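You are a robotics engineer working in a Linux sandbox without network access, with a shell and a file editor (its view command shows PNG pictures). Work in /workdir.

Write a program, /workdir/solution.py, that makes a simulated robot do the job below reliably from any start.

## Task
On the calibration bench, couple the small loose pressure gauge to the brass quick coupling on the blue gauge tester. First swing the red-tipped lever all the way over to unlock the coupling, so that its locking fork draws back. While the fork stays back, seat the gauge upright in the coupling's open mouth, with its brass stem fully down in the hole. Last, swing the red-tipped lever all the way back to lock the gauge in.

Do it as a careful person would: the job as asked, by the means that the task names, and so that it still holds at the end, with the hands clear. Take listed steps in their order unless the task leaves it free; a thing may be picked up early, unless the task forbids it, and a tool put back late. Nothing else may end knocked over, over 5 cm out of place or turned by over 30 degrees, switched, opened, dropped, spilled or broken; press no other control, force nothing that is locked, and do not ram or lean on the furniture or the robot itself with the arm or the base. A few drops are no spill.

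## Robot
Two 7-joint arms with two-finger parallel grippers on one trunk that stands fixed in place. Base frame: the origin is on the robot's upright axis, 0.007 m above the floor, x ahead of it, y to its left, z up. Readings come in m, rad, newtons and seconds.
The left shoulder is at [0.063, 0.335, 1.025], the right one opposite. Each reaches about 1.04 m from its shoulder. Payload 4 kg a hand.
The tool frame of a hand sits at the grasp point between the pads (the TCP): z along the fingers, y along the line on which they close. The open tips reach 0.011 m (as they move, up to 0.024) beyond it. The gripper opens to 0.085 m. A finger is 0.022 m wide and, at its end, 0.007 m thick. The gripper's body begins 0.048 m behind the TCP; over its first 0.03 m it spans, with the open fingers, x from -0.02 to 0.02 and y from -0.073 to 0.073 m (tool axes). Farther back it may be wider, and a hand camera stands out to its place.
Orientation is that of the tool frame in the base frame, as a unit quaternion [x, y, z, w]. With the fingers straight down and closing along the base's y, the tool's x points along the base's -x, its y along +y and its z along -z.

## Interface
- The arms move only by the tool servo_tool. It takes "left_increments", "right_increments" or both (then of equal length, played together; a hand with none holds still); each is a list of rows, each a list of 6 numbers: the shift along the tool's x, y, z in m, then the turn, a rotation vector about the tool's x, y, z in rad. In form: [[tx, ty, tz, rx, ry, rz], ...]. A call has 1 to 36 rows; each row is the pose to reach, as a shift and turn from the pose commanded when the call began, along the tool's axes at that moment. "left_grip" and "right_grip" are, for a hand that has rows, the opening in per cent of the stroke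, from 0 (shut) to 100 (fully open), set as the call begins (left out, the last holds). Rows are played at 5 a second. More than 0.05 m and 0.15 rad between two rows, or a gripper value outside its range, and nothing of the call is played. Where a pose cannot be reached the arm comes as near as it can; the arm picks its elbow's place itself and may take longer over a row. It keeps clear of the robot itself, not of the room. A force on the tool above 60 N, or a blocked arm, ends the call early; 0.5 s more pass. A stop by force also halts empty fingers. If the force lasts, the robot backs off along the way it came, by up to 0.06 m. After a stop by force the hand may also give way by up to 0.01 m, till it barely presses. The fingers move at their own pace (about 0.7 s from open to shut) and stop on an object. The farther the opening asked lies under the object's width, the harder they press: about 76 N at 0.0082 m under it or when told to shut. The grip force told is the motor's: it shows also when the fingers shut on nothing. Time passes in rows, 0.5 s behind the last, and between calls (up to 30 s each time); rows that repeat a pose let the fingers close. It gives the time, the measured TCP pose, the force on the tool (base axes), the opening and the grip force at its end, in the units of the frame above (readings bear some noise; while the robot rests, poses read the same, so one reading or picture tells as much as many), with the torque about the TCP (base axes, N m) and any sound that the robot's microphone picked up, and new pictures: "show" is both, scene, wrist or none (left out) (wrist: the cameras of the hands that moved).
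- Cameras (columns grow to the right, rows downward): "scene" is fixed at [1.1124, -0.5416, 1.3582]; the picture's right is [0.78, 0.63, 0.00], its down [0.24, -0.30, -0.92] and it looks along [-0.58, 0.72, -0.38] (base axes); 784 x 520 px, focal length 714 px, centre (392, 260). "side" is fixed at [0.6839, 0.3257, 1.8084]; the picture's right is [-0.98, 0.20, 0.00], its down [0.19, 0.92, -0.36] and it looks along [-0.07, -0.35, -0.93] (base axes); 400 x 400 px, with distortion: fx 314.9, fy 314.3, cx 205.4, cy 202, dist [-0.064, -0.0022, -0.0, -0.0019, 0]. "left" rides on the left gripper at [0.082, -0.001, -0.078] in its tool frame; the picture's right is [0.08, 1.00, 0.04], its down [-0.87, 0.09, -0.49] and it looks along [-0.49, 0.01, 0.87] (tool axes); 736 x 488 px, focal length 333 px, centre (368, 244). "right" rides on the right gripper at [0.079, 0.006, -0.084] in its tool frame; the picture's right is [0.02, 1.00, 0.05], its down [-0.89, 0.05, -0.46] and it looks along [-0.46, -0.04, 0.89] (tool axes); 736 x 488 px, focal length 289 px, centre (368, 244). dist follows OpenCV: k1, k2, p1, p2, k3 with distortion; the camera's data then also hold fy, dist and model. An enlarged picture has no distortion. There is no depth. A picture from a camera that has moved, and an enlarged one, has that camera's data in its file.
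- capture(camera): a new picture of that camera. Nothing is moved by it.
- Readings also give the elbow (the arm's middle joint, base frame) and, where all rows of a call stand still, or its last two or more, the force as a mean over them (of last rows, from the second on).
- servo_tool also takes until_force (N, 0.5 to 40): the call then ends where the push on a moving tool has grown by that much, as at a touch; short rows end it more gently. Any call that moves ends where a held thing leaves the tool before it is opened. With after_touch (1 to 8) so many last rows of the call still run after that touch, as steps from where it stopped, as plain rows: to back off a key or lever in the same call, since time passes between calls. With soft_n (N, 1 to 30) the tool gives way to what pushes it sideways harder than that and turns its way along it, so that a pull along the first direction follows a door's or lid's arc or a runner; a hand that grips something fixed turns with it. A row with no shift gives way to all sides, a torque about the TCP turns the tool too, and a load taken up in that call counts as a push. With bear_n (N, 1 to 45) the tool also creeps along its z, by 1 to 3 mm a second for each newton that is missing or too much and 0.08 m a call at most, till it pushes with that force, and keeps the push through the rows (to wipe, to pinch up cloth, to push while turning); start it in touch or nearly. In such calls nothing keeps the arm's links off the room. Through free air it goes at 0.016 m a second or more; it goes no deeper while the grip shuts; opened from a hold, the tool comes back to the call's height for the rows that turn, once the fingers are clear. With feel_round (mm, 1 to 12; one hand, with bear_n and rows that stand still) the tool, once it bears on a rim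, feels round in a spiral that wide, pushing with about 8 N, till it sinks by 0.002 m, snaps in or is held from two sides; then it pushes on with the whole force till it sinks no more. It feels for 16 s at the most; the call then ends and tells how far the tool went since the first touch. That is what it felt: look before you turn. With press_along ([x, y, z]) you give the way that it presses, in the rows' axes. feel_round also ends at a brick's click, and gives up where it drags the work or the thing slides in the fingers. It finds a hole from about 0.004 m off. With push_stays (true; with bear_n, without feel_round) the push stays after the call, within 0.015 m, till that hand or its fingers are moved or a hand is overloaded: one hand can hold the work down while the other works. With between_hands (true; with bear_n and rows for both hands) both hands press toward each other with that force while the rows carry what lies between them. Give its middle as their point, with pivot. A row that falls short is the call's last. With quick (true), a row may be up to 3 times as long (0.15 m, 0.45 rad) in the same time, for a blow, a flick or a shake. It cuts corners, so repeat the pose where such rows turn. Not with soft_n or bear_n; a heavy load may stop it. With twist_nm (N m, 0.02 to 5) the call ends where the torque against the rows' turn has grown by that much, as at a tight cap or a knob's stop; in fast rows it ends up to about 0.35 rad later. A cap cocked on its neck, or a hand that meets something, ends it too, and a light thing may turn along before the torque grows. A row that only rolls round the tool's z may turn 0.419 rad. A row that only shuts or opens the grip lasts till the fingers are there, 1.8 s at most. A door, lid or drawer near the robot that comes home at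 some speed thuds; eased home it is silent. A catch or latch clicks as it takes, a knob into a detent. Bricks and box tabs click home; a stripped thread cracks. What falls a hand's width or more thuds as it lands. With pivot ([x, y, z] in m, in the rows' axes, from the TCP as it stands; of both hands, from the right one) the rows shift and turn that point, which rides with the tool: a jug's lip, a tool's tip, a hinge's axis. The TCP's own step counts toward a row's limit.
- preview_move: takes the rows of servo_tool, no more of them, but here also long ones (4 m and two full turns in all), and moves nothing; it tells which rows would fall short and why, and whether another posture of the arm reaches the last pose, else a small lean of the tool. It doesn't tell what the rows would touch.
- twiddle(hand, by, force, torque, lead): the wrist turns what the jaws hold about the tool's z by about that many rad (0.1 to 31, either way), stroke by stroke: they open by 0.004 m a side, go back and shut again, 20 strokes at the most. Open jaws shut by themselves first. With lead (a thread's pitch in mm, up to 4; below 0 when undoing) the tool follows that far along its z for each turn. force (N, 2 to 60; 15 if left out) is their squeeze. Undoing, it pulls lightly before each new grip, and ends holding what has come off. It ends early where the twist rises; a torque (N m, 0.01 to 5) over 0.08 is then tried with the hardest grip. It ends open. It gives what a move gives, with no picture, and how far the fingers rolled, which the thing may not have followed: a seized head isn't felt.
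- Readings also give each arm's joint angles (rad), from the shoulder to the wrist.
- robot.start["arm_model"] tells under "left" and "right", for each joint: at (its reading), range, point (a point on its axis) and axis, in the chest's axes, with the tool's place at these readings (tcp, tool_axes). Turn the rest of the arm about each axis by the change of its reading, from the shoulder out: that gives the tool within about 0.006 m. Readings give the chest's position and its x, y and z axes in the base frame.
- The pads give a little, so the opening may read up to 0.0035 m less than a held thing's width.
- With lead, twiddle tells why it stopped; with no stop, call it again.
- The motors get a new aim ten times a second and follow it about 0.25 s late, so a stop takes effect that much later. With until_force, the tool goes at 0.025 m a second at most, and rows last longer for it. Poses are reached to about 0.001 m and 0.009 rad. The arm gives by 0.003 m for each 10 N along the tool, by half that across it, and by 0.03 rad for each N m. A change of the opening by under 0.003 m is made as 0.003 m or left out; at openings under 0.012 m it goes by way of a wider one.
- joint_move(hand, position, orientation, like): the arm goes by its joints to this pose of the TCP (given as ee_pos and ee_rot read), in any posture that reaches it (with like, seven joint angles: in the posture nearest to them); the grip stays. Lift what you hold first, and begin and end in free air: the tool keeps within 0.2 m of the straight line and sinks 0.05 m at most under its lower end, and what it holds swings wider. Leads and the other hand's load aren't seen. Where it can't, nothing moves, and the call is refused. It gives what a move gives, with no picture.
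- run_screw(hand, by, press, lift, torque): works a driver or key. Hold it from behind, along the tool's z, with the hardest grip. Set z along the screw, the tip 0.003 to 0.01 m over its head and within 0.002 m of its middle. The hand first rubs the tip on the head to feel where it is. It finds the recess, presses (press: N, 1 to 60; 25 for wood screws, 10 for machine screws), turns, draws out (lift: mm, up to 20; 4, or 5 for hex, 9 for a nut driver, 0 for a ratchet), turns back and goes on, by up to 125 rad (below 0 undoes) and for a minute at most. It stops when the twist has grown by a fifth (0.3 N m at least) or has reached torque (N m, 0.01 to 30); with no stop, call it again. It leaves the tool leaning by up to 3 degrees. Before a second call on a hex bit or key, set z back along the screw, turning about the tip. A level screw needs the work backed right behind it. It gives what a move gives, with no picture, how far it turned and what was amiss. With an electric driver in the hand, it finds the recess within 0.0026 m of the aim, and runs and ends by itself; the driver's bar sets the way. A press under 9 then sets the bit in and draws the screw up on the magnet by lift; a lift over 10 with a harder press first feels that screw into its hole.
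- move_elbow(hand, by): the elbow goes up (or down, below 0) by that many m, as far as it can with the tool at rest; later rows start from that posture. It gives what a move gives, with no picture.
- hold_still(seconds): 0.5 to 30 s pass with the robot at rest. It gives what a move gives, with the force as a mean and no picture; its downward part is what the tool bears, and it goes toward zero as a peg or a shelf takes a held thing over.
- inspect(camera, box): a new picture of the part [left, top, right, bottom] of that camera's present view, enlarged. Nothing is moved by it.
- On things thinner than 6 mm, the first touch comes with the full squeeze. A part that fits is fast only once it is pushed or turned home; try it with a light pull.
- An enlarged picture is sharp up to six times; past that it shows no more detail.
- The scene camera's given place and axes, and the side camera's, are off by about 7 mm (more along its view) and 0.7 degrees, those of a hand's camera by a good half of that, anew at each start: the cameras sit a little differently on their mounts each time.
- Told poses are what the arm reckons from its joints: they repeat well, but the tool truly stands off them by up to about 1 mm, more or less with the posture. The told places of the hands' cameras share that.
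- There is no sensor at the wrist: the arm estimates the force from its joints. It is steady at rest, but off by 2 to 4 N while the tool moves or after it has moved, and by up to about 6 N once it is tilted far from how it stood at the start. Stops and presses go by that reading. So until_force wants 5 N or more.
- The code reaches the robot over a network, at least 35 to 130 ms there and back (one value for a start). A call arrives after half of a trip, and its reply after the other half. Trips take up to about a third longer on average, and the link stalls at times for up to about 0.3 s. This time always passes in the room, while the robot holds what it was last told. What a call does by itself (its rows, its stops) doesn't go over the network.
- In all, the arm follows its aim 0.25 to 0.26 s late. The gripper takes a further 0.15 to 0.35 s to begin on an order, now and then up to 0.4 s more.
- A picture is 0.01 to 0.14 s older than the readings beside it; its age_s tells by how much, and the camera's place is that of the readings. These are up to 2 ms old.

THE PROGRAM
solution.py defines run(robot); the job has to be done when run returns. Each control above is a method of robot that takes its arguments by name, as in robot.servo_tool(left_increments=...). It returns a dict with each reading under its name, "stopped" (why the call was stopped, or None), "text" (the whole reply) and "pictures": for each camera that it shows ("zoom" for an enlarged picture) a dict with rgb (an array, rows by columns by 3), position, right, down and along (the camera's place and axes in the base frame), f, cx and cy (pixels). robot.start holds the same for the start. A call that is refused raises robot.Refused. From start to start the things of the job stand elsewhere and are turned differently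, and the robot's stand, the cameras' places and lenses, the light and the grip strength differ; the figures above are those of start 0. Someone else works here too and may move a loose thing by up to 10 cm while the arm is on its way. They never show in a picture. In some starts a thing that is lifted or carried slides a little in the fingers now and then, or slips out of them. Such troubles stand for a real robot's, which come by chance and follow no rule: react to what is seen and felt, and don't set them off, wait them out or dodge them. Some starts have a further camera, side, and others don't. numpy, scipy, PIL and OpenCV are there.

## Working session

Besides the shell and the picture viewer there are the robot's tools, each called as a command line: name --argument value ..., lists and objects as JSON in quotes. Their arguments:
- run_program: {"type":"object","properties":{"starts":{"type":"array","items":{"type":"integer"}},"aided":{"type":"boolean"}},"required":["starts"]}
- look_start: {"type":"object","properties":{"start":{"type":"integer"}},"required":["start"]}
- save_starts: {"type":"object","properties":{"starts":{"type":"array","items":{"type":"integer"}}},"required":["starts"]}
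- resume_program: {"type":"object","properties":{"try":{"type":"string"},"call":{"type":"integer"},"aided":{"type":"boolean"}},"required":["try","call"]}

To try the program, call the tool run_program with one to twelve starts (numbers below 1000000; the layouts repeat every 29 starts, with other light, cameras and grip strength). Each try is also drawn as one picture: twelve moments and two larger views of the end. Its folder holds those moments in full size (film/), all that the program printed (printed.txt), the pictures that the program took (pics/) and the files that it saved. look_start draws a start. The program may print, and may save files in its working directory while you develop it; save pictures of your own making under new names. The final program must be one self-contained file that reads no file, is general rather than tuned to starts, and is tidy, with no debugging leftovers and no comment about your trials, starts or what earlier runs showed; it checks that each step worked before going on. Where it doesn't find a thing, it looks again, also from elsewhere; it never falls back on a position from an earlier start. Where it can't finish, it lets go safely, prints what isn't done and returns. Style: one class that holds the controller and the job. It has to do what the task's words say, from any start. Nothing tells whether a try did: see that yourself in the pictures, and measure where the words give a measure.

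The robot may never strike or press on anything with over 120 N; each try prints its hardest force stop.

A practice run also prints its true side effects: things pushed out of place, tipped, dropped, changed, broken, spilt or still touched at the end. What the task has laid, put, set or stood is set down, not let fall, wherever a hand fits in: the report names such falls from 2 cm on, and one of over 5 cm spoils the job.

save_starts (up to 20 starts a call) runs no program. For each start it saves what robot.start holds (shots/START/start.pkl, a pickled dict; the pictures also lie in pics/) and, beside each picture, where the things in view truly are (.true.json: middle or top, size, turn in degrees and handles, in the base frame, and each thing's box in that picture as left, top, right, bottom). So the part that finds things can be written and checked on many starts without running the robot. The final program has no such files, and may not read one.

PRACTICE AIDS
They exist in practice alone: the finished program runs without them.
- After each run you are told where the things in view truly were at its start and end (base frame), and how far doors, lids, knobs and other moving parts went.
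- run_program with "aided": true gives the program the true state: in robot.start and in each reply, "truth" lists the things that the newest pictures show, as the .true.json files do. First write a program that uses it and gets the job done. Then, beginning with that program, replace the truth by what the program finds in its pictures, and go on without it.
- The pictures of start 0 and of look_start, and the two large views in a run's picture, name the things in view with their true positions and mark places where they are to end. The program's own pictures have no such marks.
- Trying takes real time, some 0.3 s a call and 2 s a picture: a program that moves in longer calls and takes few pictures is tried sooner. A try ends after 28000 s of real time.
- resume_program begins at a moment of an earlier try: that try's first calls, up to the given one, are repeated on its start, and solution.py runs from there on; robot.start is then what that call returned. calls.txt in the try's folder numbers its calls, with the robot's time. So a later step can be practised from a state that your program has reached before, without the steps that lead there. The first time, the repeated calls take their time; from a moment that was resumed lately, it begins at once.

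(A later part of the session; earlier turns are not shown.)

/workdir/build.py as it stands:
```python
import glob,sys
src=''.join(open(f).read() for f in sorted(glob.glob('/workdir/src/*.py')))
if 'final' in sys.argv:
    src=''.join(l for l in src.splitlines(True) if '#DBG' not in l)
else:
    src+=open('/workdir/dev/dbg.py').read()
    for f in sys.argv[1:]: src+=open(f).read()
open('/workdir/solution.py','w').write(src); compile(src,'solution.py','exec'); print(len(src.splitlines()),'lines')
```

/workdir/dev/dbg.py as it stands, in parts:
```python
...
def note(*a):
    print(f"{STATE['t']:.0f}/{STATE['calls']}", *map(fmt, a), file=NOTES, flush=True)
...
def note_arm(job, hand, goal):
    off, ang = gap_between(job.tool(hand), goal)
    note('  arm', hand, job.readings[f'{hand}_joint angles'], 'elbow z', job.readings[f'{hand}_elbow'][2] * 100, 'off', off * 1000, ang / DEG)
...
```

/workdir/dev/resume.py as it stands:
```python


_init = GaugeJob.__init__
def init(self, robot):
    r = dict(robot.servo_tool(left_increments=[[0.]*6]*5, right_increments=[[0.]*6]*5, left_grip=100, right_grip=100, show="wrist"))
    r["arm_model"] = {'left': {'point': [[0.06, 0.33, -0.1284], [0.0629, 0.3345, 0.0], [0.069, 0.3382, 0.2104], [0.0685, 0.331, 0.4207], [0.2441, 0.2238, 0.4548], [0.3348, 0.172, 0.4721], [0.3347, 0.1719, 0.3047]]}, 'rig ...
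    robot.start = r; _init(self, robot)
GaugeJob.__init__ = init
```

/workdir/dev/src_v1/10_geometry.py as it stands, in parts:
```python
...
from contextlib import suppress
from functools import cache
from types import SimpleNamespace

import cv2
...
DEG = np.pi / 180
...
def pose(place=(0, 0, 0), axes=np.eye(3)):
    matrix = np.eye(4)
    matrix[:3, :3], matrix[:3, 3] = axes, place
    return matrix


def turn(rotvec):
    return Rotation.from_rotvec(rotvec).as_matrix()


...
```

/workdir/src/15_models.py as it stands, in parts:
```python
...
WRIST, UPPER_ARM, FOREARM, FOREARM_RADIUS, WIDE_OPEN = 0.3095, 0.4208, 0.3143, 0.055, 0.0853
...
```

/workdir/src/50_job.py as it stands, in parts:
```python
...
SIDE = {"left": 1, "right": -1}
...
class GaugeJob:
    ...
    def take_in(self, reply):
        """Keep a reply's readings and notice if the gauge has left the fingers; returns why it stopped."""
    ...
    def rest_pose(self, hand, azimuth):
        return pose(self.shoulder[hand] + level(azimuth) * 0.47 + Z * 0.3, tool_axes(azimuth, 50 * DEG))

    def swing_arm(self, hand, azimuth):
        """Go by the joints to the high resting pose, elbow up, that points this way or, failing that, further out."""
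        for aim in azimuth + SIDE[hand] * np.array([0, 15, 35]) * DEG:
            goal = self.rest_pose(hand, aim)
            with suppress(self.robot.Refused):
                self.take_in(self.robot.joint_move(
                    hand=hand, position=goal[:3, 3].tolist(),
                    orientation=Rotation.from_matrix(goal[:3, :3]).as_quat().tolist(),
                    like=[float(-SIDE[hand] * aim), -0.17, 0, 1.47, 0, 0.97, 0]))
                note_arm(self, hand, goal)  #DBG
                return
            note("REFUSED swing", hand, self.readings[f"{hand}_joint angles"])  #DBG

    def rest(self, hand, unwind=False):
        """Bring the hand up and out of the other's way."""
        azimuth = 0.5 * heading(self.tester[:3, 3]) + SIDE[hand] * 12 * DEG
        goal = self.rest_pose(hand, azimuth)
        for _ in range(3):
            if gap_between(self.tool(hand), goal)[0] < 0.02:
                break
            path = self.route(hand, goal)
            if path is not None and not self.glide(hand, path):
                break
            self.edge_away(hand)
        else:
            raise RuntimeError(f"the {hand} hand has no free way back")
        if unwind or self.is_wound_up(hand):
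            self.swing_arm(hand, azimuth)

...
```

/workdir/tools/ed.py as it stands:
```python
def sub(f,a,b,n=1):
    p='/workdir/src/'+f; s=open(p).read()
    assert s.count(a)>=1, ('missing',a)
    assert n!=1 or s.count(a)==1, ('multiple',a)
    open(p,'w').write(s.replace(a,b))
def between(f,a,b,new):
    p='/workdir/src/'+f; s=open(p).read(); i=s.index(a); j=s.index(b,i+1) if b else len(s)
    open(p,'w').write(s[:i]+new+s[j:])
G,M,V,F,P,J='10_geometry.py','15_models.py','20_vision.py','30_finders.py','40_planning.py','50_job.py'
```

```bash
cd /workdir && python3 - <<'EOF'
import glob,re
n=0
for f in sorted(glob.glob('runs/0[23]*/notes.txt')):
    last={}
    for l in open(f):
        m=re.search(r'arm (\w+) \[(.*?)\] elbow z ([\d.]+)',l)
        if m:
            q=list(map(float,m[2].split())); p=last.get(m[1]); last[m[1]]=q
            if p and abs(p[4])>2 and abs(q[4])<0.4: print(f,m[1],p,'->',q)
    n+=1
    for h,q in last.items():
        if abs(q[4])>2: print('END',f,h,q)
print(n)
EOF
```

```text
runs/020_start5/notes.txt left [-0.1, 0.7, 0.1, 1.2, 2.1, -0.8, -1.7] -> [-0.2, -0.2, 0.1, 1.5, 0.0, 1.0, -0.0]
runs/020_start7/notes.txt left [-0.5, 0.5, -0.5, 1.5, 2.3, -0.7, -1.7] -> [-0.2, -0.2, 0.1, 1.5, 0.0, 1.0, 0.0]
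runs/020_start7/notes.txt right [-0.4, 0.9, -0.8, 1.1, 2.8, -0.7, -1.9] -> [-0.2, -0.2, 0.0, 1.5, -0.0, 1.0, 0.0]
runs/020_start7/notes.txt right [-0.4, 0.9, -0.8, 1.1, 2.8, -0.7, -1.9] -> [-0.1, -0.2, 0.0, 1.5, -0.0, 1.0, 0.0]
runs/020_start8/notes.txt left [-0.2, 0.7, -0.2, 1.3, 2.2, -0.7, -1.7] -> [-0.2, -0.2, 0.0, 1.5, -0.0, 1.0, 0.0]
runs/021_start12/notes.txt left [-0.7, 0.6, -0.7, 1.6, 2.4, -0.5, -1.7] -> [-0.3, -0.2, 0.0, 1.5, -0.0, 1.0, 0.0]
runs/021_start12/notes.txt left [-0.7, 0.6, -0.8, 1.6, 2.6, -0.4, -1.9] -> [-0.3, -0.2, 0.0, 1.5, -0.0, 1.0, 0.0]
runs/021_start13/notes.txt right [-0.2, 1.0, -0.6, 0.7, 2.8, -0.9, -2.0] -> [-0.2, -0.2, -0.0, 1.5, -0.0, 1.0, 0.0]
runs/021_start14/notes.txt left [-0.5, 0.7, -0.6, 1.4, 2.5, -0.5, -1.8] -> [-0.2, -0.2, 0.1, 1.5, 0.0, 1.0, 0.0]
runs/021_start14/notes.txt left [-0.4, 0.6, -0.2, 1.4, 2.2, -0.7, -1.6] -> [-0.3, -0.2, 0.1, 1.5, 0.0, 1.0, 0.0]
runs/021_start15/notes.txt right [0.1, 0.7, -0.1, 1.3, 2.1, -1.0, -1.3] -> [-0.1, -0.2, 0.0, 1.5, -0.0, 1.0, 0.0]
runs/021_start15/notes.txt right [-0.2, 1.0, -0.8, 0.9, 2.9, -0.8, -2.0] -> [-0.1, -0.2, 0.0, 1.5, -0.0, 1.0, 0.0]
runs/021_start15/notes.txt right [-0.2, 1.0, -0.8, 0.9, 3.0, -0.8, -2.1] -> [-0.1, -0.2, 0.0, 1.5, 0.0, 1.0, 0.0]
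runs/021_start16/notes.txt right [0.3, 1.2, -0.6, 1.6, 2.7, 1.5, -2.5] -> [-0.2, -0.2, -0.0, 1.5, -0.0, 1.0, 0.0]
runs/021_start16/notes.txt right [-0.3, 1.0, -0.7, 0.9, 2.9, -0.8, -2.0] -> [-0.2, -0.2, 0.0, 1.5, -0.0, 1.0, 0.0]
runs/021_start9/notes.txt right [1.1, 1.0, 1.0, 1.4, -3.0, 0.1, 2.2] -> [-0.2, -0.2, 0.0, 1.5, -0.0, 1.0, 0.0]
runs/021_start9/notes.txt right [-0.2, 0.9, -0.5, 0.9, 2.7, -0.9, -1.9] -> [-0.1, -0.2, 0.0, 1.5, -0.0, 1.0, 0.0]
runs/021_start9/notes.txt right [-0.2, 0.9, -0.7, 0.9, 2.9, -0.8, -2.0] -> [-0.2, -0.2, -0.0, 1.5, -0.0, 1.0, 0.0]
runs/022_start18/notes.txt right [-0.7, 0.9, -0.3, 1.3, 2.1, -1.0, -1.2] -> [-0.3, -0.2, 0.0, 1.5, 0.0, 1.0, -0.0]
runs/022_start19/notes.txt left [-0.3, 0.6, -0.4, 1.4, 2.3, -0.6, -1.7] -> [-0.2, -0.2, 0.0, 1.5, -0.0, 1.0, 0.0]
runs/022_start19/notes.txt right [-0.3, 0.9, -0.8, 1.0, 2.9, -0.8, -2.0] -> [-0.2, -0.2, 0.0, 1.5, -0.0, 1.0, 0.0]
runs/022_start23/notes.txt right [-0.4, 0.9, -0.7, 1.1, 2.8, -0.8, -1.9] -> [-0.2, -0.2, 0.0, 1.5, -0.0, 1.0, 0.0]
runs/022_start23/notes.txt right [-0.4, 0.9, -0.7, 1.1, 2.8, -0.8, -1.9] -> [-0.2, -0.2, 0.0, 1.5, 0.0, 1.0, 0.0]
runs/022_start45/notes.txt right [-0.2, 1.0, -0.5, 0.8, 2.7, -0.9, -1.9] -> [-0.1, -0.2, 0.1, 1.5, -0.0, 1.0, 0.0]
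runs/023_start11/notes.txt left [-0.6, 0.6, -0.7, 1.6, 2.3, -0.5, -1.6] -> [-0.2, -0.2, 0.0, 1.5, 0.0, 1.0, 0.0]
runs/023_start11/notes.txt right [-0.6, 0.4, -0.3, 1.9, 2.1, -1.0, -1.1] -> [-0.1, -0.2, 0.0, 1.5, -0.0, 1.0, 0.0]
runs/023_start11/notes.txt left [0.8, 0.9, 0.0, 1.1, -2.1, -1.1, 1.4] -> [-0.3, -0.2, 0.0, 1.5, -0.0, 1.0, 0.0]
runs/023_start11/notes.txt right [-3.1, -1.2, -1.7, 0.9, -2.4, 1.9, 1.6] -> [-0.2, -0.2, 0.0, 1.5, -0.0, 1.0, 0.0]
runs/023_start11/notes.txt left [0.0, 0.9, -0.8, 0.7, -2.5, -1.3, 2.9] -> [-0.3, -0.2, -0.0, 1.5, -0.0, 1.0, 0.0]
runs/023_start11/notes.txt left [-1.8, -0.1, -2.3, 1.9, -2.4, -0.9, 1.7] -> [-0.3, -0.2, -0.0, 1.5, -0.0, 1.0, 0.0]
runs/023_start11/notes.txt left [-1.6, -0.1, -2.1, 1.9, -2.4, -0.9, 1.7] -> [-0.3, -0.2, -0.0, 1.5, -0.0, 1.0, 0.0]
runs/023_start11/notes.txt left [1.1, 0.8, 0.2, 1.0, -2.3, -0.8, 1.9] -> [-0.2, -0.2, 0.1, 1.5, -0.0, 1.0, 0.0]
runs/023_start11/notes.txt right [1.7, 1.0, 1.1, 2.0, -3.1, 0.4, 2.2] -> [-0.1, -0.2, 0.0, 1.5, -0.0, 1.0, 0.0]
runs/023_start11/notes.txt left [-0.1, 0.7, -0.8, 1.2, -2.3, -1.0, 2.5] -> [-0.3, -0.2, 0.0, 1.5, -0.0, 1.0, 0.0]
runs/023_start11/notes.txt left [1.7, 2.0, 2.1, 2.2, -2.6, 1.1, 0.7] -> [-0.2, -0.2, 0.1, 1.5, -0.0, 1.0, 0.0]
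runs/023_start11/notes.txt left [-0.1, 0.8, -1.0, 1.2, -2.2, -1.1, 2.4] -> [-0.3, -0.2, 0.0, 1.5, -0.0, 1.0, 0.0]
runs/023_start20/notes.txt right [0.6, 0.6, 0.2, 1.7, -2.6, 0.0, 1.8] -> [-0.2, -0.2, 0.0, 1.5, -0.0, 1.0, 0.0]
runs/023_start20/notes.txt right [-0.5, 0.8, -0.9, 1.3, 2.9, -0.7, -2.0] -> [-0.1, -0.2, 0.1, 1.5, 0.0, 1.0, 0.0]
runs/023_start20/notes.txt right [2.1, 0.0, 2.7, 1.9, 2.4, -0.9, -1.9] -> [-0.2, -0.2, 0.0, 1.5, -0.0, 1.0, 0.0]
runs/023_start20/notes.txt right [-0.6, 0.6, -0.9, 1.8, 2.7, -0.7, -1.5] -> [-0.2, -0.2, -0.0, 1.5, -0.0, 1.0, 0.0]
runs/023_start20/notes.txt left [1.9, -0.3, 1.9, 2.1, 2.2, -0.5, -1.6] -> [-0.2, -0.2, 0.1, 1.5, -0.0, 1.0, 0.0]
runs/023_start20/notes.txt right [-0.1, 0.5, -0.2, 1.7, 2.2, -0.8, -1.4] -> [-0.1, -0.2, 0.1, 1.5, 0.0, 1.0, -0.0]
runs/023_start20/notes.txt right [1.5, 0.4, 0.9, 1.4, -2.8, -1.0, 2.0] -> [-0.1, -0.2, 0.1, 1.5, 0.0, 1.0, 0.0]
runs/023_start20/notes.txt right [1.3, 0.4, 0.9, 1.5, -2.8, -1.0, 1.9] -> [-0.2, -0.2, 0.0, 1.5, -0.0, 1.0, 0.0]
runs/023_start20/notes.txt right [0.5, 0.7, -0.3, 1.2, -2.2, -0.7, 2.1] -> [-0.2, -0.2, -0.0, 1.5, -0.0, 1.0, 0.0]
runs/023_start20/notes.txt right [-0.2, 0.5, -0.1, 1.9, 2.2, -0.9, -1.1] -> [-0.2, -0.2, 0.0, 1.5, -0.0, 1.0, 0.0]
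runs/023_start20/notes.txt left [0.4, 0.6, -0.4, 1.4, -2.2, -0.7, 2.0] -> [-0.2, -0.2, 0.1, 1.5, 0.0, 1.0, 0.0]
runs/023_start20/notes.txt right [-0.5, 0.7, -1.0, 1.7, 3.0, -0.5, -2.1] -> [-0.1, -0.2, 0.1, 1.5, 0.0, 1.0, 0.0]
runs/023_start20/notes.txt left [0.2, 1.1, -0.7, 0.9, 2.7, -0.5, -1.9] -> [-0.2, -0.2, 0.1, 1.5, -0.0, 1.0, 0.0]
runs/023_start20/notes.txt right [-0.7, 0.6, -0.9, 1.9, 2.7, -0.7, -1.6] -> [-0.2, -0.2, 0.0, 1.5, -0.0, 1.0, 0.0]
runs/023_start20/notes.txt left [1.9, 0.6, 1.5, 2.0, -3.1, 0.1, 2.4] -> [-0.2, -0.2, 0.0, 1.5, -0.0, 1.0, 0.0]
END runs/023_start20/notes.txt left [0.8, 0.8, -0.2, 2.1, 2.2, 1.3, -2.8]
runs/023_start21/notes.txt left [-0.0, 0.4, -0.0, 1.6, 2.5, -0.8, -1.8] -> [-0.4, -0.2, -0.0, 1.5, 0.0, 1.0, -0.0]
runs/023_start21/notes.txt right [0.1, 0.8, -0.5, 1.0, 2.7, -0.7, -2.1] -> [-0.1, -0.2, 0.0, 1.5, -0.0, 1.0, 0.0]
runs/023_start25/notes.txt left [-0.2, 0.7, -0.1, 1.2, 2.2, -0.7, -1.7] -> [-0.2, -0.2, 0.0, 1.5, -0.0, 1.0, 0.0]
runs/023_start26/notes.txt left [-0.6, 0.6, -0.7, 1.6, 2.4, -0.5, -1.7] -> [-0.3, -0.2, 0.0, 1.5, -0.0, 1.0, 0.0]
runs/023_start26/notes.txt right [-0.2, 1.0, -0.8, 1.0, 2.9, -0.8, -2.0] -> [-0.1, -0.2, 0.0, 1.5, 0.0, 1.0, 0.0]
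runs/023_start26/notes.txt right [-0.2, 0.9, -0.8, 1.0, 2.9, -0.8, -2.0] -> [-0.1, -0.2, 0.0, 1.5, 0.0, 1.0, 0.0]
runs/023_start27/notes.txt left [-0.2, 0.7, -0.2, 1.3, 2.2, -0.7, -1.7] -> [-0.2, -0.2, 0.1, 1.5, 0.0, 1.0, 0.0]
runs/023_start27/notes.txt right [1.7, 2.1, 2.0, 2.0, -2.4, 0.8, 0.4] -> [-0.1, -0.2, 0.0, 1.5, -0.0, 1.0, 0.0]
runs/023_start27/notes.txt right [0.2, 1.1, -1.0, 0.7, -2.2, -0.9, 3.0] -> [-0.2, -0.2, 0.0, 1.5, -0.0, 1.0, 0.0]
runs/023_start27/notes.txt left [0.4, 0.7, -0.7, 0.9, -2.1, -0.9, 2.4] -> [-0.2, -0.2, 0.1, 1.5, -0.0, 1.0, 0.0]
runs/023_start27/notes.txt left [-0.1, 0.6, -0.1, 1.2, 2.7, -0.7, -2.4] -> [-0.2, -0.2, 0.0, 1.5, -0.0, 1.0, 0.0]
runs/023_start27/notes.txt right [-0.2, 0.9, -0.5, 1.1, 2.2, -0.6, -1.5] -> [-0.1, -0.2, 0.0, 1.5, -0.0, 1.0, 0.0]
runs/023_start27/notes.txt left [0.9, 0.9, 0.8, 0.9, -2.8, -1.2, 1.8] -> [-0.2, -0.2, 0.1, 1.5, -0.0, 1.0, 0.0]
runs/023_start27/notes.txt left [-0.6, 0.9, -0.3, 1.1, 2.1, -1.0, -1.4] -> [-0.3, -0.2, 0.0, 1.5, -0.0, 1.0, 0.0]
runs/023_start27/notes.txt left [0.4, 0.4, 0.6, 1.6, 2.3, -0.3, -2.4] -> [-0.3, -0.2, 0.0, 1.5, -0.0, 1.0, 0.0]
runs/024_start11/notes.txt left [-0.6, 0.6, -0.7, 1.6, 2.4, -0.5, -1.6] -> [-0.2, -0.2, 0.1, 1.5, -0.0, 1.0, 0.0]
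runs/024_start11/notes.txt right [-0.8, 0.4, -0.4, 1.9, 2.1, -1.0, -1.1] -> [-0.1, -0.2, 0.1, 1.5, 0.0, 1.0, 0.0]
runs/024_start20/notes.txt right [0.2, 0.8, 0.4, 1.1, -2.8, -0.9, 2.0] -> [-0.2, -0.2, 0.0, 1.5, -0.0, 1.0, 0.0]
runs/024_start20/notes.txt left [1.8, -0.4, 1.7, 2.1, 2.4, -0.3, -1.7] -> [-0.2, -0.2, 0.1, 1.5, 0.0, 1.0, 0.0]
runs/024_start27/notes.txt left [-0.2, 0.7, -0.2, 1.3, 2.2, -0.7, -1.7] -> [-0.3, -0.2, 0.0, 1.5, -0.0, 1.0, 0.0]
runs/024_start28/notes.txt right [1.1, 1.6, 1.6, 1.4, -3.0, 0.3, 1.4] -> [-0.3, -0.2, -0.0, 1.5, -0.0, 1.0, 0.0]
runs/024_start30/notes.txt left [0.8, 0.8, 0.8, 1.8, -3.1, 0.5, 2.2] -> [-0.4, -0.2, -0.0, 1.5, -0.0, 1.0, 0.0]
runs/024_start30/notes.txt left [0.5, 1.1, -0.3, 1.5, 2.1, 1.3, -2.5] -> [-0.0, 0.2, -0.3, 1.7, 0.1, 0.5, -0.1]
runs/024_start31/notes.txt right [2.3, -0.8, 2.3, 1.3, 2.7, -1.1, -1.6] -> [-0.2, -0.2, 0.0, 1.5, -0.0, 1.0, 0.0]
runs/024_start32/notes.txt right [0.1, 0.5, 0.1, 1.4, 2.3, -1.1, -1.6] -> [-0.1, -0.2, 0.0, 1.5, 0.0, 1.0, 0.0]
runs/024_start32/notes.txt right [-0.2, 1.0, -0.8, 1.0, 2.9, -0.8, -2.0] -> [-0.1, -0.2, 0.1, 1.5, -0.0, 1.0, 0.0]
runs/024_start36/notes.txt right [-0.3, 0.9, -0.7, 1.1, 2.7, -0.8, -1.9] -> [-0.2, -0.2, 0.0, 1.5, -0.0, 1.0, 0.0]
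runs/024_start36/notes.txt right [0.4, 0.7, 0.5, 1.2, -2.7, -1.0, 1.8] -> [-0.2, -0.2, -0.0, 1.5, -0.0, 1.0, 0.0]
runs/024_start36/notes.txt right [-1.2, -0.3, -1.8, 2.1, -2.2, -0.3, 1.6] -> [-0.2, -0.2, -0.0, 1.5, -0.0, 1.0, 0.0]
runs/024_start36/notes.txt right [-1.3, -0.4, -1.6, 2.1, -2.6, -0.2, 2.0] -> [-0.2, -0.2, -0.0, 1.5, -0.0, 1.0, 0.0]
runs/026_start28/notes.txt right [-0.5, 0.9, -0.4, 1.0, 2.2, -0.9, -1.5] -> [-0.3, -0.2, -0.0, 1.5, -0.0, 1.0, 0.0]
runs/026_start28/notes.txt right [0.4, 0.8, 0.4, 1.0, 2.2, -0.6, -2.3] -> [-0.2, -0.2, 0.0, 1.5, -0.0, 1.0, 0.0]
END runs/026_start28/notes.txt left [-0.2, 0.9, -0.1, 2.0, -2.2, 1.3, 2.9]
runs/027_start27/notes.txt left [-0.3, 0.7, -0.2, 1.3, 2.2, -0.7, -1.7] -> [-0.2, -0.2, 0.0, 1.5, 0.0, 1.0, 0.0]
runs/027_start27/notes.txt right [-2.0, -1.6, -1.5, 1.2, -2.9, 0.1, 1.3] -> [-0.1, -0.2, 0.0, 1.5, -0.0, 1.0, 0.0]
runs/027_start27/notes.txt left [3.1, -1.2, 2.1, 1.2, 2.1, 0.3, -1.2] -> [-0.3, -0.2, 0.0, 1.5, -0.0, 1.0, 0.0]
END runs/027_start27/notes.txt left [-0.8, 0.4, -0.4, 1.9, 2.1, -1.0, -1.1]
runs/027_start33/notes.txt right [0.1, 1.1, -0.9, 0.8, -2.4, -1.2, 3.1] -> [-0.2, -0.2, -0.0, 1.5, -0.0, 1.0, 0.0]
runs/027_start33/notes.txt right [0.9, 0.9, 0.8, 2.1, -3.0, 1.1, 2.5] -> [-0.1, -0.2, 0.0, 1.5, 0.0, 1.0, 0.0]
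END runs/027_start35/notes.txt right [0.5, 1.1, -0.4, 1.4, 2.5, 1.2, -2.4]
runs/027_start37/notes.txt left [-0.1, 0.7, -0.1, 1.3, 2.1, -0.7, -1.7] -> [-0.2, -0.2, 0.1, 1.5, 0.0, 1.0, 0.0]
runs/027_start37/notes.txt right [0.1, 0.4, 0.3, 1.6, 2.2, -0.9, -1.6] -> [-0.1, -0.2, 0.1, 1.5, 0.0, 1.0, 0.0]
runs/027_start37/notes.txt right [-2.0, -0.8, -2.3, 1.9, -3.1, 0.1, 2.4] -> [-0.2, -0.2, 0.0, 1.5, -0.0, 1.0, 0.0]
runs/027_start38/notes.txt right [-0.2, 0.9, -0.6, 0.9, 2.8, -0.8, -1.9] -> [-0.1, -0.2, 0.1, 1.5, 0.0, 1.0, 0.0]
runs/027_start39/notes.txt left [-0.2, 0.5, -0.1, 1.4, 2.1, -0.8, -1.7] -> [-0.2, -0.2, 0.0, 1.5, -0.0, 1.0, 0.0]
runs/027_start39/notes.txt right [-2.2, -1.0, -2.8, 1.6, 2.2, 1.0, -2.9] -> [-0.2, -0.2, 0.0, 1.5, -0.0, 1.0, 0.0]
runs/027_start39/notes.txt right [-0.4, 0.9, -0.9, 1.1, 2.9, -0.7, -2.0] -> [-0.1, -0.2, 0.1, 1.5, 0.0, 1.0, 0.0]
runs/027_start43/notes.txt right [-2.4, -0.6, -2.8, 1.5, -2.5, -0.5, 1.9] -> [-0.2, -0.2, -0.0, 1.5, -0.0, 1.0, 0.0]
runs/027_start43/notes.txt right [0.7, 0.6, 0.1, 1.5, -2.3, -0.6, 1.7] -> [-0.1, -0.2, 0.0, 1.5, -0.0, 1.0, 0.0]
runs/027_start46/notes.txt right [-0.6, 0.5, -0.8, 1.6, 2.7, -0.8, -1.9] -> [-0.1, -0.2, 0.0, 1.5, 0.0, 1.0, 0.0]
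runs/027_start46/notes.txt right [-0.3, 0.8, -0.3, 1.2, 2.1, -0.9, -1.3] -> [-0.1, -0.2, 0.1, 1.5, 0.0, 1.0, 0.0]
runs/027_start46/notes.txt left [-0.2, 0.5, -0.2, 1.4, 2.5, -0.8, -2.0] -> [-0.2, -0.2, 0.1, 1.5, 0.0, 1.0, -0.0]
runs/028_start34/notes.txt right [-0.3, 1.1, -0.7, 0.7, 2.7, -0.9, -1.8] -> [-0.1, -0.2, 0.0, 1.5, 0.0, 1.0, 0.0]
runs/028_start34/notes.txt right [-0.1, 0.4, -0.4, 1.9, 2.6, -0.1, -2.3] -> [-0.1, -0.2, 0.0, 1.5, 0.0, 1.0, 0.0]
runs/028_start34/notes.txt right [1.1, 0.5, 0.8, 1.9, 2.1, -0.2, -2.4] -> [-0.1, -0.2, 0.0, 1.5, 0.0, 1.0, 0.0]
runs/028_start40/notes.txt left [-0.8, 0.6, -0.9, 1.6, 2.7, -0.6, -1.9] -> [-0.2, -0.2, 0.0, 1.5, 0.0, 1.0, 0.0]
runs/028_start40/notes.txt right [1.4, 1.3, 1.4, 1.6, -2.9, 0.2, 1.6] -> [-0.1, -0.2, 0.0, 1.5, -0.0, 1.0, 0.0]
runs/028_start40/notes.txt left [-0.5, 0.6, -0.6, 1.6, 2.3, -0.5, -1.6] -> [-0.3, -0.2, 0.0, 1.5, -0.0, 1.0, 0.0]
runs/028_start41/notes.txt left [-0.7, 0.6, -0.7, 1.6, 2.5, -0.5, -1.8] -> [-0.3, -0.2, 0.0, 1.5, -0.0, 1.0, 0.0]
runs/028_start42/notes.txt left [-0.2, 0.8, -0.3, 1.2, 2.4, -0.7, -1.8] -> [-0.2, -0.2, 0.1, 1.5, 0.0, 1.0, 0.0]
runs/028_start52/notes.txt right [1.6, 1.2, 1.4, 2.0, -3.1, 0.4, 1.9] -> [-0.1, -0.2, 0.1, 1.5, -0.0, 1.0, 0.0]
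runs/028_start56/notes.txt left [-0.3, 0.7, -0.3, 1.3, 2.2, -0.6, -1.7] -> [-0.3, -0.2, 0.0, 1.5, -0.0, 1.0, 0.0]
runs/028_start57/notes.txt right [1.2, 1.8, 1.6, 1.6, -3.1, 0.3, 1.3] -> [-0.3, -0.2, 0.0, 1.5, -0.0, 1.0, 0.0]
runs/029_start34/notes.txt right [3.0, -0.9, 2.2, 1.6, 2.4, 0.5, -1.9] -> [-0.1, -0.2, 0.0, 1.5, 0.0, 1.0, 0.0]
runs/030_start200/notes.txt left [-0.6, 0.6, -0.7, 1.5, 2.4, -0.5, -1.7] -> [-0.3, -0.2, 0.0, 1.5, -0.0, 1.0, 0.0]
runs/030_start200/notes.txt right [-0.2, 1.0, -0.8, 1.0, 2.9, -0.8, -2.0] -> [-0.1, -0.2, 0.0, 1.5, -0.0, 1.0, 0.0]
runs/030_start201/notes.txt left [-0.2, 0.7, -0.1, 1.3, 2.1, -0.7, -1.7] -> [-0.3, -0.2, 0.0, 1.5, -0.0, 1.0, 0.0]
runs/030_start202/notes.txt right [-0.4, 0.9, -0.3, 1.1, 2.1, -1.0, -1.4] -> [-0.2, -0.2, 0.0, 1.5, -0.0, 1.0, 0.0]
runs/030_start203/notes.txt right [0.5, 0.8, 0.0, 1.4, 2.4, 0.5, -2.4] -> [-0.1, -0.2, 0.0, 1.5, 0.0, 1.0, 0.0]
runs/030_start204/notes.txt left [1.0, 0.9, 1.0, 1.8, -3.0, 0.4, 2.3] -> [-0.4, -0.2, 0.0, 1.5, -0.0, 1.0, 0.0]
runs/030_start204/notes.txt left [-0.6, 0.6, -0.2, 1.3, 2.2, -1.0, -1.5] -> [-0.3, -0.2, 0.1, 1.5, 0.0, 1.0, 0.0]
runs/030_start205/notes.txt right [1.6, 1.2, 1.4, 2.1, -3.0, 0.4, 1.8] -> [-0.2, -0.2, 0.0, 1.5, -0.0, 1.0, 0.0]
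runs/030_start205/notes.txt right [0.8, 0.5, 0.5, 1.7, -2.5, -0.0, 2.2] -> [-0.2, -0.2, 0.0, 1.5, -0.0, 1.0, 0.0]
runs/030_start206/notes.txt right [-0.2, 0.9, -0.3, 1.2, 2.1, -0.9, -1.4] -> [-0.1, -0.2, 0.0, 1.5, 0.0, 1.0, -0.0]
runs/030_start206/notes.txt left [-0.6, 0.6, -0.7, 1.6, 2.4, -0.5, -1.7] -> [-0.3, -0.2, 0.0, 1.5, 0.0, 1.0, 0.0]
runs/030_start206/notes.txt left [2.4, -0.8, 2.3, 1.3, 2.8, -1.1, -1.6] -> [-0.2, -0.2, 0.1, 1.5, 0.0, 1.0, 0.0]
runs/030_start206/notes.txt left [-0.7, 0.7, -0.9, 1.6, 2.7, -0.4, -2.0] -> [-0.2, -0.2, 0.1, 1.5, 0.0, 1.0, 0.0]
runs/030_start208/notes.txt left [-0.2, 0.8, -0.3, 1.1, 2.4, -0.7, -1.8] -> [-0.2, -0.2, 0.1, 1.5, 0.0, 1.0, 0.0]
runs/030_start208/notes.txt right [-2.5, -1.0, -2.4, 1.2, -2.2, 0.5, 1.8] -> [-0.2, -0.2, 0.0, 1.5, -0.0, 1.0, 0.0]
runs/030_start208/notes.txt left [0.4, 0.8, -0.1, 1.4, 2.1, 0.5, -2.3] -> [0.7, 0.8, 0.5, 1.3, 0.2, 0.2, -0.6]
runs/030_start209/notes.txt left [-0.4, 0.6, -0.4, 1.4, 2.3, -0.6, -1.7] -> [-0.3, -0.2, 0.0, 1.5, -0.0, 1.0, 0.0]
runs/030_start209/notes.txt right [0.4, 1.1, -0.5, 1.5, 2.6, 1.3, -2.4] -> [-0.2, -0.2, -0.0, 1.5, -0.0, 1.0, 0.0]
runs/030_start209/notes.txt left [-0.2, 0.6, -0.2, 1.4, 2.1, -0.7, -1.6] -> [-0.3, -0.2, 0.0, 1.5, -0.0, 1.0, 0.0]
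runs/031_start206/notes.txt right [-0.3, 0.6, -0.7, 1.5, 2.7, -0.7, -1.9] -> [-0.1, -0.2, 0.0, 1.5, 0.0, 1.0, 0.0]
runs/031_start210/notes.txt right [-0.3, 0.9, -0.7, 1.1, 2.8, -0.7, -1.9] -> [-0.2, -0.2, 0.0, 1.5, -0.0, 1.0, 0.0]
runs/031_start210/notes.txt left [-0.6, 0.6, -0.8, 1.5, 2.6, -0.6, -1.9] -> [-0.2, -0.2, 0.1, 1.5, 0.0, 1.0, 0.0]
runs/031_start211/notes.txt left [-0.2, 0.7, -0.3, 1.3, 2.3, -0.6, -1.7] -> [-0.2, -0.2, 0.1, 1.5, 0.0, 1.0, -0.0]
runs/031_start211/notes.txt right [-0.5, 1.0, -0.8, 1.0, 2.7, -0.8, -1.7] -> [-0.2, -0.2, 0.0, 1.5, -0.0, 1.0, 0.0]
runs/031_start211/notes.txt right [0.7, 0.8, 0.2, 1.2, -2.1, -0.5, 1.7] -> [-0.1, -0.2, 0.1, 1.5, -0.0, 1.0, 0.0]
runs/031_start213/notes.txt right [-0.1, 0.3, 0.2, 1.6, 2.2, -1.1, -1.5] -> [-0.2, -0.2, 0.0, 1.5, 0.0, 1.0, 0.0]
runs/031_start213/notes.txt right [-0.4, 0.9, -0.8, 1.1, 2.9, -0.8, -2.0] -> [-0.1, -0.2, 0.1, 1.5, -0.0, 1.0, 0.0]
runs/031_start214/notes.txt right [-1.3, -0.6, -2.1, 2.0, -2.4, -0.5, 1.4] -> [-0.2, -0.2, -0.0, 1.5, -0.0, 1.0, 0.0]
runs/031_start214/notes.txt right [1.6, 0.8, 1.1, 1.9, -3.0, 0.2, 2.2] -> [-0.1, -0.2, 0.0, 1.5, -0.0, 1.0, 0.0]
runs/031_start214/notes.txt left [-0.5, 0.6, -0.6, 1.6, 2.3, -0.5, -1.6] -> [-0.2, -0.2, 0.0, 1.5, 0.0, 1.0, 0.0]
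runs/031_start215/notes.txt left [-0.7, 0.6, -0.7, 1.6, 2.5, -0.5, -1.7] -> [-0.3, -0.2, 0.0, 1.5, -0.0, 1.0, 0.0]
runs/031_start215/notes.txt right [0.6, 1.0, -0.3, 1.3, 2.2, 1.0, -2.0] -> [-0.1, 0.2, -0.6, 1.6, 0.3, 0.6, -0.3]
runs/031_start215/notes.txt left [0.8, 0.7, 0.8, 1.7, -2.7, 0.3, 2.3] -> [-0.3, -0.2, 0.0, 1.5, -0.0, 1.0, 0.0]
runs/031_start215/notes.txt right [-0.1, 0.8, -0.5, 1.2, 2.6, -0.6, -2.0] -> [-0.1, -0.2, 0.0, 1.5, 0.0, 1.0, 0.0]
runs/032_start213/notes.txt right [-0.1, 0.3, 0.1, 1.6, 2.3, -1.1, -1.6] -> [-0.2, -0.2, 0.0, 1.5, -0.0, 1.0, 0.0]
runs/032_start213/notes.txt right [0.4, 1.1, -0.6, 1.6, 2.5, 1.5, -2.4] -> [-0.2, -0.2, -0.0, 1.5, -0.0, 1.0, 0.0]
runs/032_start213/notes.txt right [-0.4, 0.9, -0.8, 1.1, 2.9, -0.8, -2.0] -> [-0.2, -0.2, 0.0, 1.5, -0.0, 1.0, 0.0]
runs/032_start213/notes.txt left [-0.2, 0.7, -0.5, 1.1, 2.7, -1.1, -1.8] -> [-0.3, -0.2, -0.0, 1.5, -0.0, 1.0, 0.0]
runs/033_start200/notes.txt left [-0.6, 0.7, -0.7, 1.5, 2.5, -0.5, -1.7] -> [-0.3, -0.2, 0.0, 1.5, -0.0, 1.0, 0.0]
runs/033_start200/notes.txt right [-0.2, 1.0, -0.8, 1.0, 2.9, -0.8, -2.0] -> [-0.1, -0.2, 0.0, 1.5, 0.0, 1.0, 0.0]
runs/033_start202/notes.txt right [-0.4, 0.9, -0.3, 1.1, 2.1, -0.9, -1.4] -> [-0.2, -0.2, 0.1, 1.5, -0.0, 1.0, 0.0]
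runs/033_start204/notes.txt left [1.0, 0.9, 1.0, 1.8, -3.0, 0.4, 2.2] -> [-0.4, -0.2, 0.0, 1.5, -0.0, 1.0, 0.0]
runs/033_start204/notes.txt left [-0.9, 0.8, -0.9, 1.3, 2.8, -0.8, -1.9] -> [-0.4, -0.2, -0.0, 1.5, -0.0, 1.0, 0.0]
runs/033_start204/notes.txt left [-0.7, 0.7, -0.5, 1.3, 2.4, -0.9, -1.6] -> [-0.3, -0.2, 0.0, 1.5, 0.0, 1.0, 0.0]
runs/033_start211/notes.txt left [-0.2, 0.7, -0.2, 1.3, 2.2, -0.7, -1.7] -> [-0.2, -0.2, 0.0, 1.5, -0.0, 1.0, 0.0]
runs/033_start211/notes.txt right [-0.5, 1.0, -0.8, 1.0, 2.7, -0.8, -1.7] -> [-0.2, -0.2, 0.0, 1.5, -0.0, 1.0, 0.0]
runs/033_start213/notes.txt left [-0.0, 0.6, -0.0, 1.4, 2.1, -0.8, -1.6] -> [-0.2, -0.2, 0.1, 1.5, 0.0, 1.0, 0.0]
runs/033_start213/notes.txt right [-0.2, 0.3, -0.0, 1.6, 2.3, -1.1, -1.6] -> [-0.1, -0.2, 0.0, 1.5, 0.0, 1.0, 0.0]
runs/033_start213/notes.txt right [0.4, 1.1, -0.7, 1.6, 2.5, 1.5, -2.4] -> [-0.2, -0.2, 0.0, 1.5, -0.0, 1.0, 0.0]
runs/033_start213/notes.txt right [-0.4, 0.9, -0.8, 1.1, 2.9, -0.8, -2.0] -> [-0.2, -0.2, 0.0, 1.5, -0.0, 1.0, 0.0]
runs/033_start213/notes.txt right [-0.4, 0.9, -0.8, 1.1, 2.9, -0.8, -2.0] -> [-0.2, -0.2, 0.0, 1.5, -0.0, 1.0, 0.0]
runs/033_start213/notes.txt left [0.4, 0.7, 0.1, 1.2, 2.3, -0.2, -2.4] -> [-0.2, -0.2, 0.0, 1.5, -0.0, 1.0, 0.0]
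runs/034_start216/notes.txt right [-0.5, 1.1, -0.9, 0.9, 2.7, -0.8, -1.8] -> [-0.2, -0.2, 0.0, 1.5, -0.0, 1.0, 0.0]
runs/034_start217/notes.txt left [-0.5, 0.6, -0.6, 1.4, 2.4, -0.5, -1.8] -> [-0.3, -0.2, 0.0, 1.5, -0.0, 1.0, 0.0]
runs/034_start217/notes.txt left [-0.6, 0.7, -0.6, 1.4, 2.5, -0.5, -1.8] -> [-0.3, -0.2, 0.0, 1.5, 0.0, 1.0, 0.0]
runs/034_start218/notes.txt right [-0.2, 1.0, -0.8, 0.9, 2.9, -0.8, -2.0] -> [-0.1, -0.2, 0.1, 1.5, -0.0, 1.0, 0.0]
runs/034_start219/notes.txt left [-0.1, 0.7, -0.1, 1.3, 2.1, -0.7, -1.6] -> [-0.2, -0.2, 0.0, 1.5, -0.0, 1.0, 0.0]
runs/034_start219/notes.txt right [1.2, 1.6, 1.6, 1.5, -3.0, 0.2, 1.4] -> [-0.2, -0.2, 0.0, 1.5, -0.0, 1.0, 0.0]
runs/034_start219/notes.txt right [-0.3, 1.0, -0.7, 0.9, 2.9, -0.8, -2.0] -> [-0.1, -0.2, 0.0, 1.5, 0.0, 1.0, 0.0]
runs/034_start220/notes.txt right [0.0, 0.8, -0.0, 1.1, 2.1, -1.0, -1.6] -> [-0.1, -0.2, 0.1, 1.5, 0.0, 1.0, 0.0]
runs/034_start221/notes.txt right [-0.8, 0.8, -0.7, 1.1, 2.6, -0.9, -1.7] -> [-0.3, -0.2, -0.0, 1.5, 0.0, 1.0, -0.0]
runs/034_start222/notes.txt left [-0.2, 0.6, -0.3, 1.4, 2.2, -0.6, -1.6] -> [-0.2, -0.2, 0.0, 1.5, 0.0, 1.0, 0.0]
runs/034_start222/notes.txt right [0.4, 1.1, -0.6, 1.6, 2.5, 1.5, -2.4] -> [-0.2, -0.2, -0.0, 1.5, -0.0, 1.0, 0.0]
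runs/034_start222/notes.txt right [-0.4, 0.9, -0.8, 1.1, 2.9, -0.8, -2.0] -> [-0.1, -0.2, 0.1, 1.5, -0.0, 1.0, 0.0]
runs/034_start223/notes.txt right [-0.3, 0.7, -0.3, 1.3, 2.3, -0.8, -1.6] -> [-0.1, -0.2, 0.1, 1.5, 0.0, 1.0, 0.0]
runs/034_start224/notes.txt left [-1.0, 0.7, -0.8, 1.5, 2.6, -0.7, -1.7] -> [-0.4, -0.2, -0.0, 1.5, 0.0, 1.0, -0.0]
runs/034_start224/notes.txt left [-3.0, -0.1, -3.1, 2.1, 3.0, 0.1, -3.0] -> [-0.3, -0.2, 0.0, 1.5, 0.0, 1.0, -0.0]
runs/034_start225/notes.txt right [0.5, 1.0, -0.5, 0.8, 2.5, -0.7, -1.8] -> [0.1, -0.2, -0.0, 1.5, -0.0, 1.0, 0.0]
runs/034_start226/notes.txt right [-0.4, 0.8, -0.7, 1.1, 2.7, -0.8, -1.9] -> [-0.2, -0.2, 0.0, 1.5, -0.0, 1.0, 0.0]
runs/034_start226/notes.txt left [0.8, 0.8, 0.7, 1.4, -2.7, 0.2, 2.2] -> [-0.2, -0.2, 0.0, 1.5, -0.0, 1.0, 0.0]
runs/037_start248/notes.txt right [1.4, 1.8, 1.7, 1.6, -3.0, 0.3, 1.2] -> [-0.2, -0.2, -0.0, 1.5, -0.0, 1.0, 0.0]
runs/037_start248/notes.txt right [-0.2, 0.9, -0.6, 0.9, 2.7, -0.9, -1.9] -> [-0.1, -0.2, 0.1, 1.5, 0.0, 1.0, -0.0]
runs/037_start248/notes.txt right [-0.3, 1.0, -0.7, 0.9, 2.9, -0.8, -2.0] -> [-0.1, -0.2, 0.0, 1.5, -0.0, 1.0, 0.0]
90
```

```bash
cd /workdir && cat > /tmp/e.py <<'EOF'
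from ed import *
between(J, "    def swing_arm(self, hand, azimuth):", "    def rest(self, hand", '''    def swing_arm(self, hand, azimuth):
        """Go by the joints to the high resting pose, elbow up, that points this way or, failing that, further out.

        Where the robot finds no direct way, the wrist is straightened first.
        """
        for lifts, aim in product([(0,), (0.85, 0)], azimuth + SIDE[hand] * np.array([0, 15, 35]) * DEG):
            with suppress(self.robot.Refused):
                for lift in lifts:
                    goal = self.rest_pose(hand, aim) @ pose(-Z * WRIST, turn(Y * lift)) @ pose(Z * WRIST)
                    self.take_in(self.robot.joint_move(
                        hand=hand, position=goal[:3, 3].tolist(),
                        orientation=Rotation.from_matrix(goal[:3, :3]).as_quat().tolist(),
                        like=[float(-SIDE[hand] * aim), -0.17, 0, 1.47, 0, 0.97 - lift, 0]))
                    note_arm(self, hand, goal)  #DBG
                return
            note("REFUSED swing", hand, self.readings[f"{hand}_joint angles"])  #DBG

''')
sub(G, "from functools import cache\n", "from functools import cache\nfrom itertools import product\n")
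EOF
cd tools && python3 - < /tmp/e.py; cd .. && python3 build.py dev/resume.py
```

```text
1713 lines
```

resume_program --try "036_start248" --call 136 --aided true

```text
start 248: the program ran to its end; ended at 775 s after 301 calls; force stops 0; side effects: none; picture: runs/040_start248/film.png
truly, at the start (base frame, m): gauge comparator port lock middle [0.852, 0.007, 0.943], turned to 80.0 degrees (shut 0.0, open 80.0); pressure gauge middle [0.949, -0.071, 0.903], turned -104.0 degrees; gauge comparator test port top [0.883, 0.064, 0.952], turned -88.0 degrees; gauge comparator screw pump middle [0.625, 0.157, 0.994], turned to -0.0 degrees (shut 0.0, open 3600.0)
truly, at the end (base frame, m): gauge comparator port lock middle [0.852, 0.007, 0.943], turned to 80.0 degrees (shut 0.0, open 80.0); pressure gauge middle [0.883, 0.064, 1.003], turned -58.0 degrees; gauge comparator test port top [0.883, 0.064, 0.952], turned -88.0 degrees; temperature probe middle [0.725, -0.391, 0.93], turned -88.0 degrees; temperature probe middle [0.723, -0.321, 0.93], turned -88.0 degrees; temperature probe middle [0.721, -0.251, 0.93], turned -88.0 degrees
truly, parts that move: gauge comparator port lock turns from 0 (shut) to 80 (open) degrees: 80 at the start, 0 to 80 on the way, 80 at the end; gauge comparator screw pump turns from 0 (shut) to 3600 (open) degrees: -0 at the start, -0 to -0 on the way, -0 at the end; dry block calibrator power switch turns from 0 (shut) to 56 (open) degrees: -0 at the start, -0 to -0 on the way, -0 at the end; dry block calibrator heat knob turns from 0 (shut) to 120 (open) degrees: 0 at the start, 0 to 0 on the way, 0 at the end; gauge comparator locking fork slides from 0 (shut) to 18 (open) mm: 0 at the start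, 0 to 18 on the way, 18 at the end; vibration calibrator power switch turns from 0 (shut) to 56 (open) degrees: -0 at the start, -0 to -0 on the way, -0 at the end; gauge comparator vent valve turns from 0 (shut) to 90 (open) degrees: 0 at the start, 0 to 0 on the way, 0 at the end; calibration bench gauges drawer slides from 0 (shut) to 326 (open) mm: 0 at the start, 0 to 0 on the way, 0 at the end
```

```bash
cd /workdir && sed -n '/drag /,$p' runs/040_start248/notes.txt | grep -v "vantage\|rough\|^left\|^right\|^chest\|probe\|feel\|coupling" | awk '!/  arm/ || p~/REFUSED/ {print} {p=$0}' | cut -c1-170 | head -60
```

```text
364/68 drag right [-40.0 -20.0 0.0] (az 30 tilt 72 roll -0)
370/74 last look 4 0.371 [-0.8 0.2 -1.0]
377/76 STOP stopped in row 19 (right hand): the force on the tool changed by as mu [2.0 -0.7 -1.6]
377/76 touch [0.7 -0.1 0.5] [2.0 -0.7 -1.6]
379/77 dragged [3.1 0.6 -2.1] [3.2 1.0 6.7] t: 379.4
438/110 fine 0.606 at [13.4 -113.9 14.2] tilt 86.5 yaw 69.4 stem 0.398 | err [0.4 1.1 1.2] tilt 86 yaw -110.0
438/110 pick right 0.068 4.2 cost 12.1 (az 28 tilt 62 roll 8) seat (az 31 tilt 52 roll 117)
448/117 last look 4 0.603 [-0.3 -0.3 -0.2]
454/119 hold 0.0681 30.0 [1.3 0.3 0.1] [-0.4 -0.1 -0.2]
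456/121 load 0.623 at [13.0 -115.0 75.4] tilt 86.8 yaw 69.3 off [-0.2 -0.4 2.1] foot [-0.2 -0.4 2.1] | err [-0.9 -0.0 3.5] tilt 86 yaw -110.0
460/124 LOST stopped in row 5 (right hand): the held thing left the tool; the commanded pose is now the measured one 0.0633 {'name': 'pressure gauge', 'centre': [0.892, -
464/126 SETBACK the gauge slipped out of the fingers
483/130 STEP seating the gauge
527/158   elbow right 0.102 [-0.5 0.5 -0.4 1.6 -1.3 0.6 1.8] 138.8 0.706
529/160 fine 0.525 at [1.1 -124.0 8.5] tilt 90.2 yaw -158.2 stem 0.372 | err [0.8 1.8 -0.4] tilt 90 yaw 22.0
529/160 drag right [-140.0 -40.0 0.0] (az 15 tilt 56 roll 0)
540/167 last look 4 0.564 [0.7 0.2 0.4]
547/169 STOP stopped in row 17 (right hand): the force on the tool changed by as mu [1.5 0.2 -1.2]
547/169 touch [0.6 0.0 2.2] [1.5 0.2 -1.2]
551/170 dragged [3.1 1.9 1.5] [5.2 2.0 9.5] t: 551.2
570/182   elbow right 0.0777 [1.1 0.4 0.5 1.7 1.0 0.4 -1.4] 140.9 0.341
578/187   elbow right 0.13 [-0.4 0.8 -0.2 1.0 -0.8 1.1 1.5] 132.9 1.4
585/192   elbow right 0.055 [1.0 0.6 0.5 1.1 0.3 0.9 -0.8] 136.8 1.4
602/201 fine 0.565 at [-145.9 -161.5 9.5] tilt 90.0 yaw -158.1 stem 0.366 | err [0.8 1.7 0.6] tilt 90 yaw 22.0
602/201 pick left 0.068 2.7 cost 7.6 (az -22 tilt 31 roll 1) seat (az 9 tilt 69 roll 131)
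633/213 last look 4 0.615 [-0.2 1.3 -0.0]
638/215 hold 0.0681 28.5 [1.1 2.0 1.9] [0.1 0.7 0.3]
640/217 load 0.733 at [-146.3 -162.6 68.3] tilt 90.2 yaw -157.8 off [0.2 -0.2 -1.7] foot [0.2 -0.2 -1.7] | err [0.5 -0.3 -0.6] tilt 90 yaw 22.0
650/224 load 0.701 at [4.8 1.2 221.3] tilt 0.168 yaw 121.4 off [4.0 2.4 -0.0] foot [4.0 2.4 -0.0] | err [1.1 -1.1 -0.6] tilt 4 yaw -57.0
659/233 held 0.527 at [1.8 2.9 206.3] tilt 3.9 yaw 123.3 off [1.5 1.6 4.2] foot [0.5 6.0 4.3] stem 0.406 | err [-1.4 -0.1 3.4] tilt 4 yaw -57.0
666/241 held 0.536 at [0.5 -0.3 202.2] tilt 0.591 yaw 122.2 off [1.6 1.9 -1.5] foot [1.1 1.8 -1.5] stem 0.385 | err [0.2 1.3 2.6] tilt 0 yaw -58.0
673/243 STOP stopped in row 23 (left hand): the force on the tool changed by as muc [0.4 2.3 3.1]
673/243 pressed [-0.0 0.1 0.6] [0.4 2.3 3.1] [0.9 0.1 1.0]
673/245 load 0.51 at [0.2 -0.7 168.0] tilt 0.566 yaw 122.2 off [0.2 -0.8 -0.7] foot [0.2 -0.8 -0.7] | err [0.2 0.8 1.5] tilt 1 yaw -58.0
702/260   elbow left 0.165 [-0.2 0.7 -0.3 1.3 -0.9 0.7 1.4] 135.3 1.3
702/261 seated 0.523 at [1.9 1.2 167.7] tilt 8.54e-07 yaw 125.0 off [1.6 -0.8 -2.1] foot [1.6 -0.8 -2.1] | err [1.5 0.8 -0.7] tilt 0 yaw -58.0
702/261 STEP locking the gauge in
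702/261 stroke right 0 40.0 cost 5.7 (az 31 tilt 60 roll -0)
718/271 last look 3 0.553 [1.3 -0.7 0.8]
724/273 hold 0.018 74.8 [1.9 0.2 -0.3] [-0.7 -0.7 0.8]
732/276 stroke right 39.0 80.0 cost 1.0 (az 1 tilt 49 roll 0)
738/282 last look 3 0.559 [0.5 -1.0 0.2]
743/284 hold 0.018 74.7 [1.0 -1.1 -0.6] [0.2 -0.8 0.1]
764/296   elbow right 0.0663 [-0.6 0.8 -1.1 1.7 -0.1 0.0 0.9] 132.0 0.872
770/298   elbow right 0.0959 [-0.4 0.8 -0.2 1.0 -1.1 1.1 1.7] 131.7 1.1
770/299 seated 0.566 at [0.6 0.8 168.5] tilt 0 yaw 121.8 off [0.6 0.0 0.0] foot [0.6 0.0 0.0] | err [0.5 1.6 1.5] tilt 0 yaw -58.0
```

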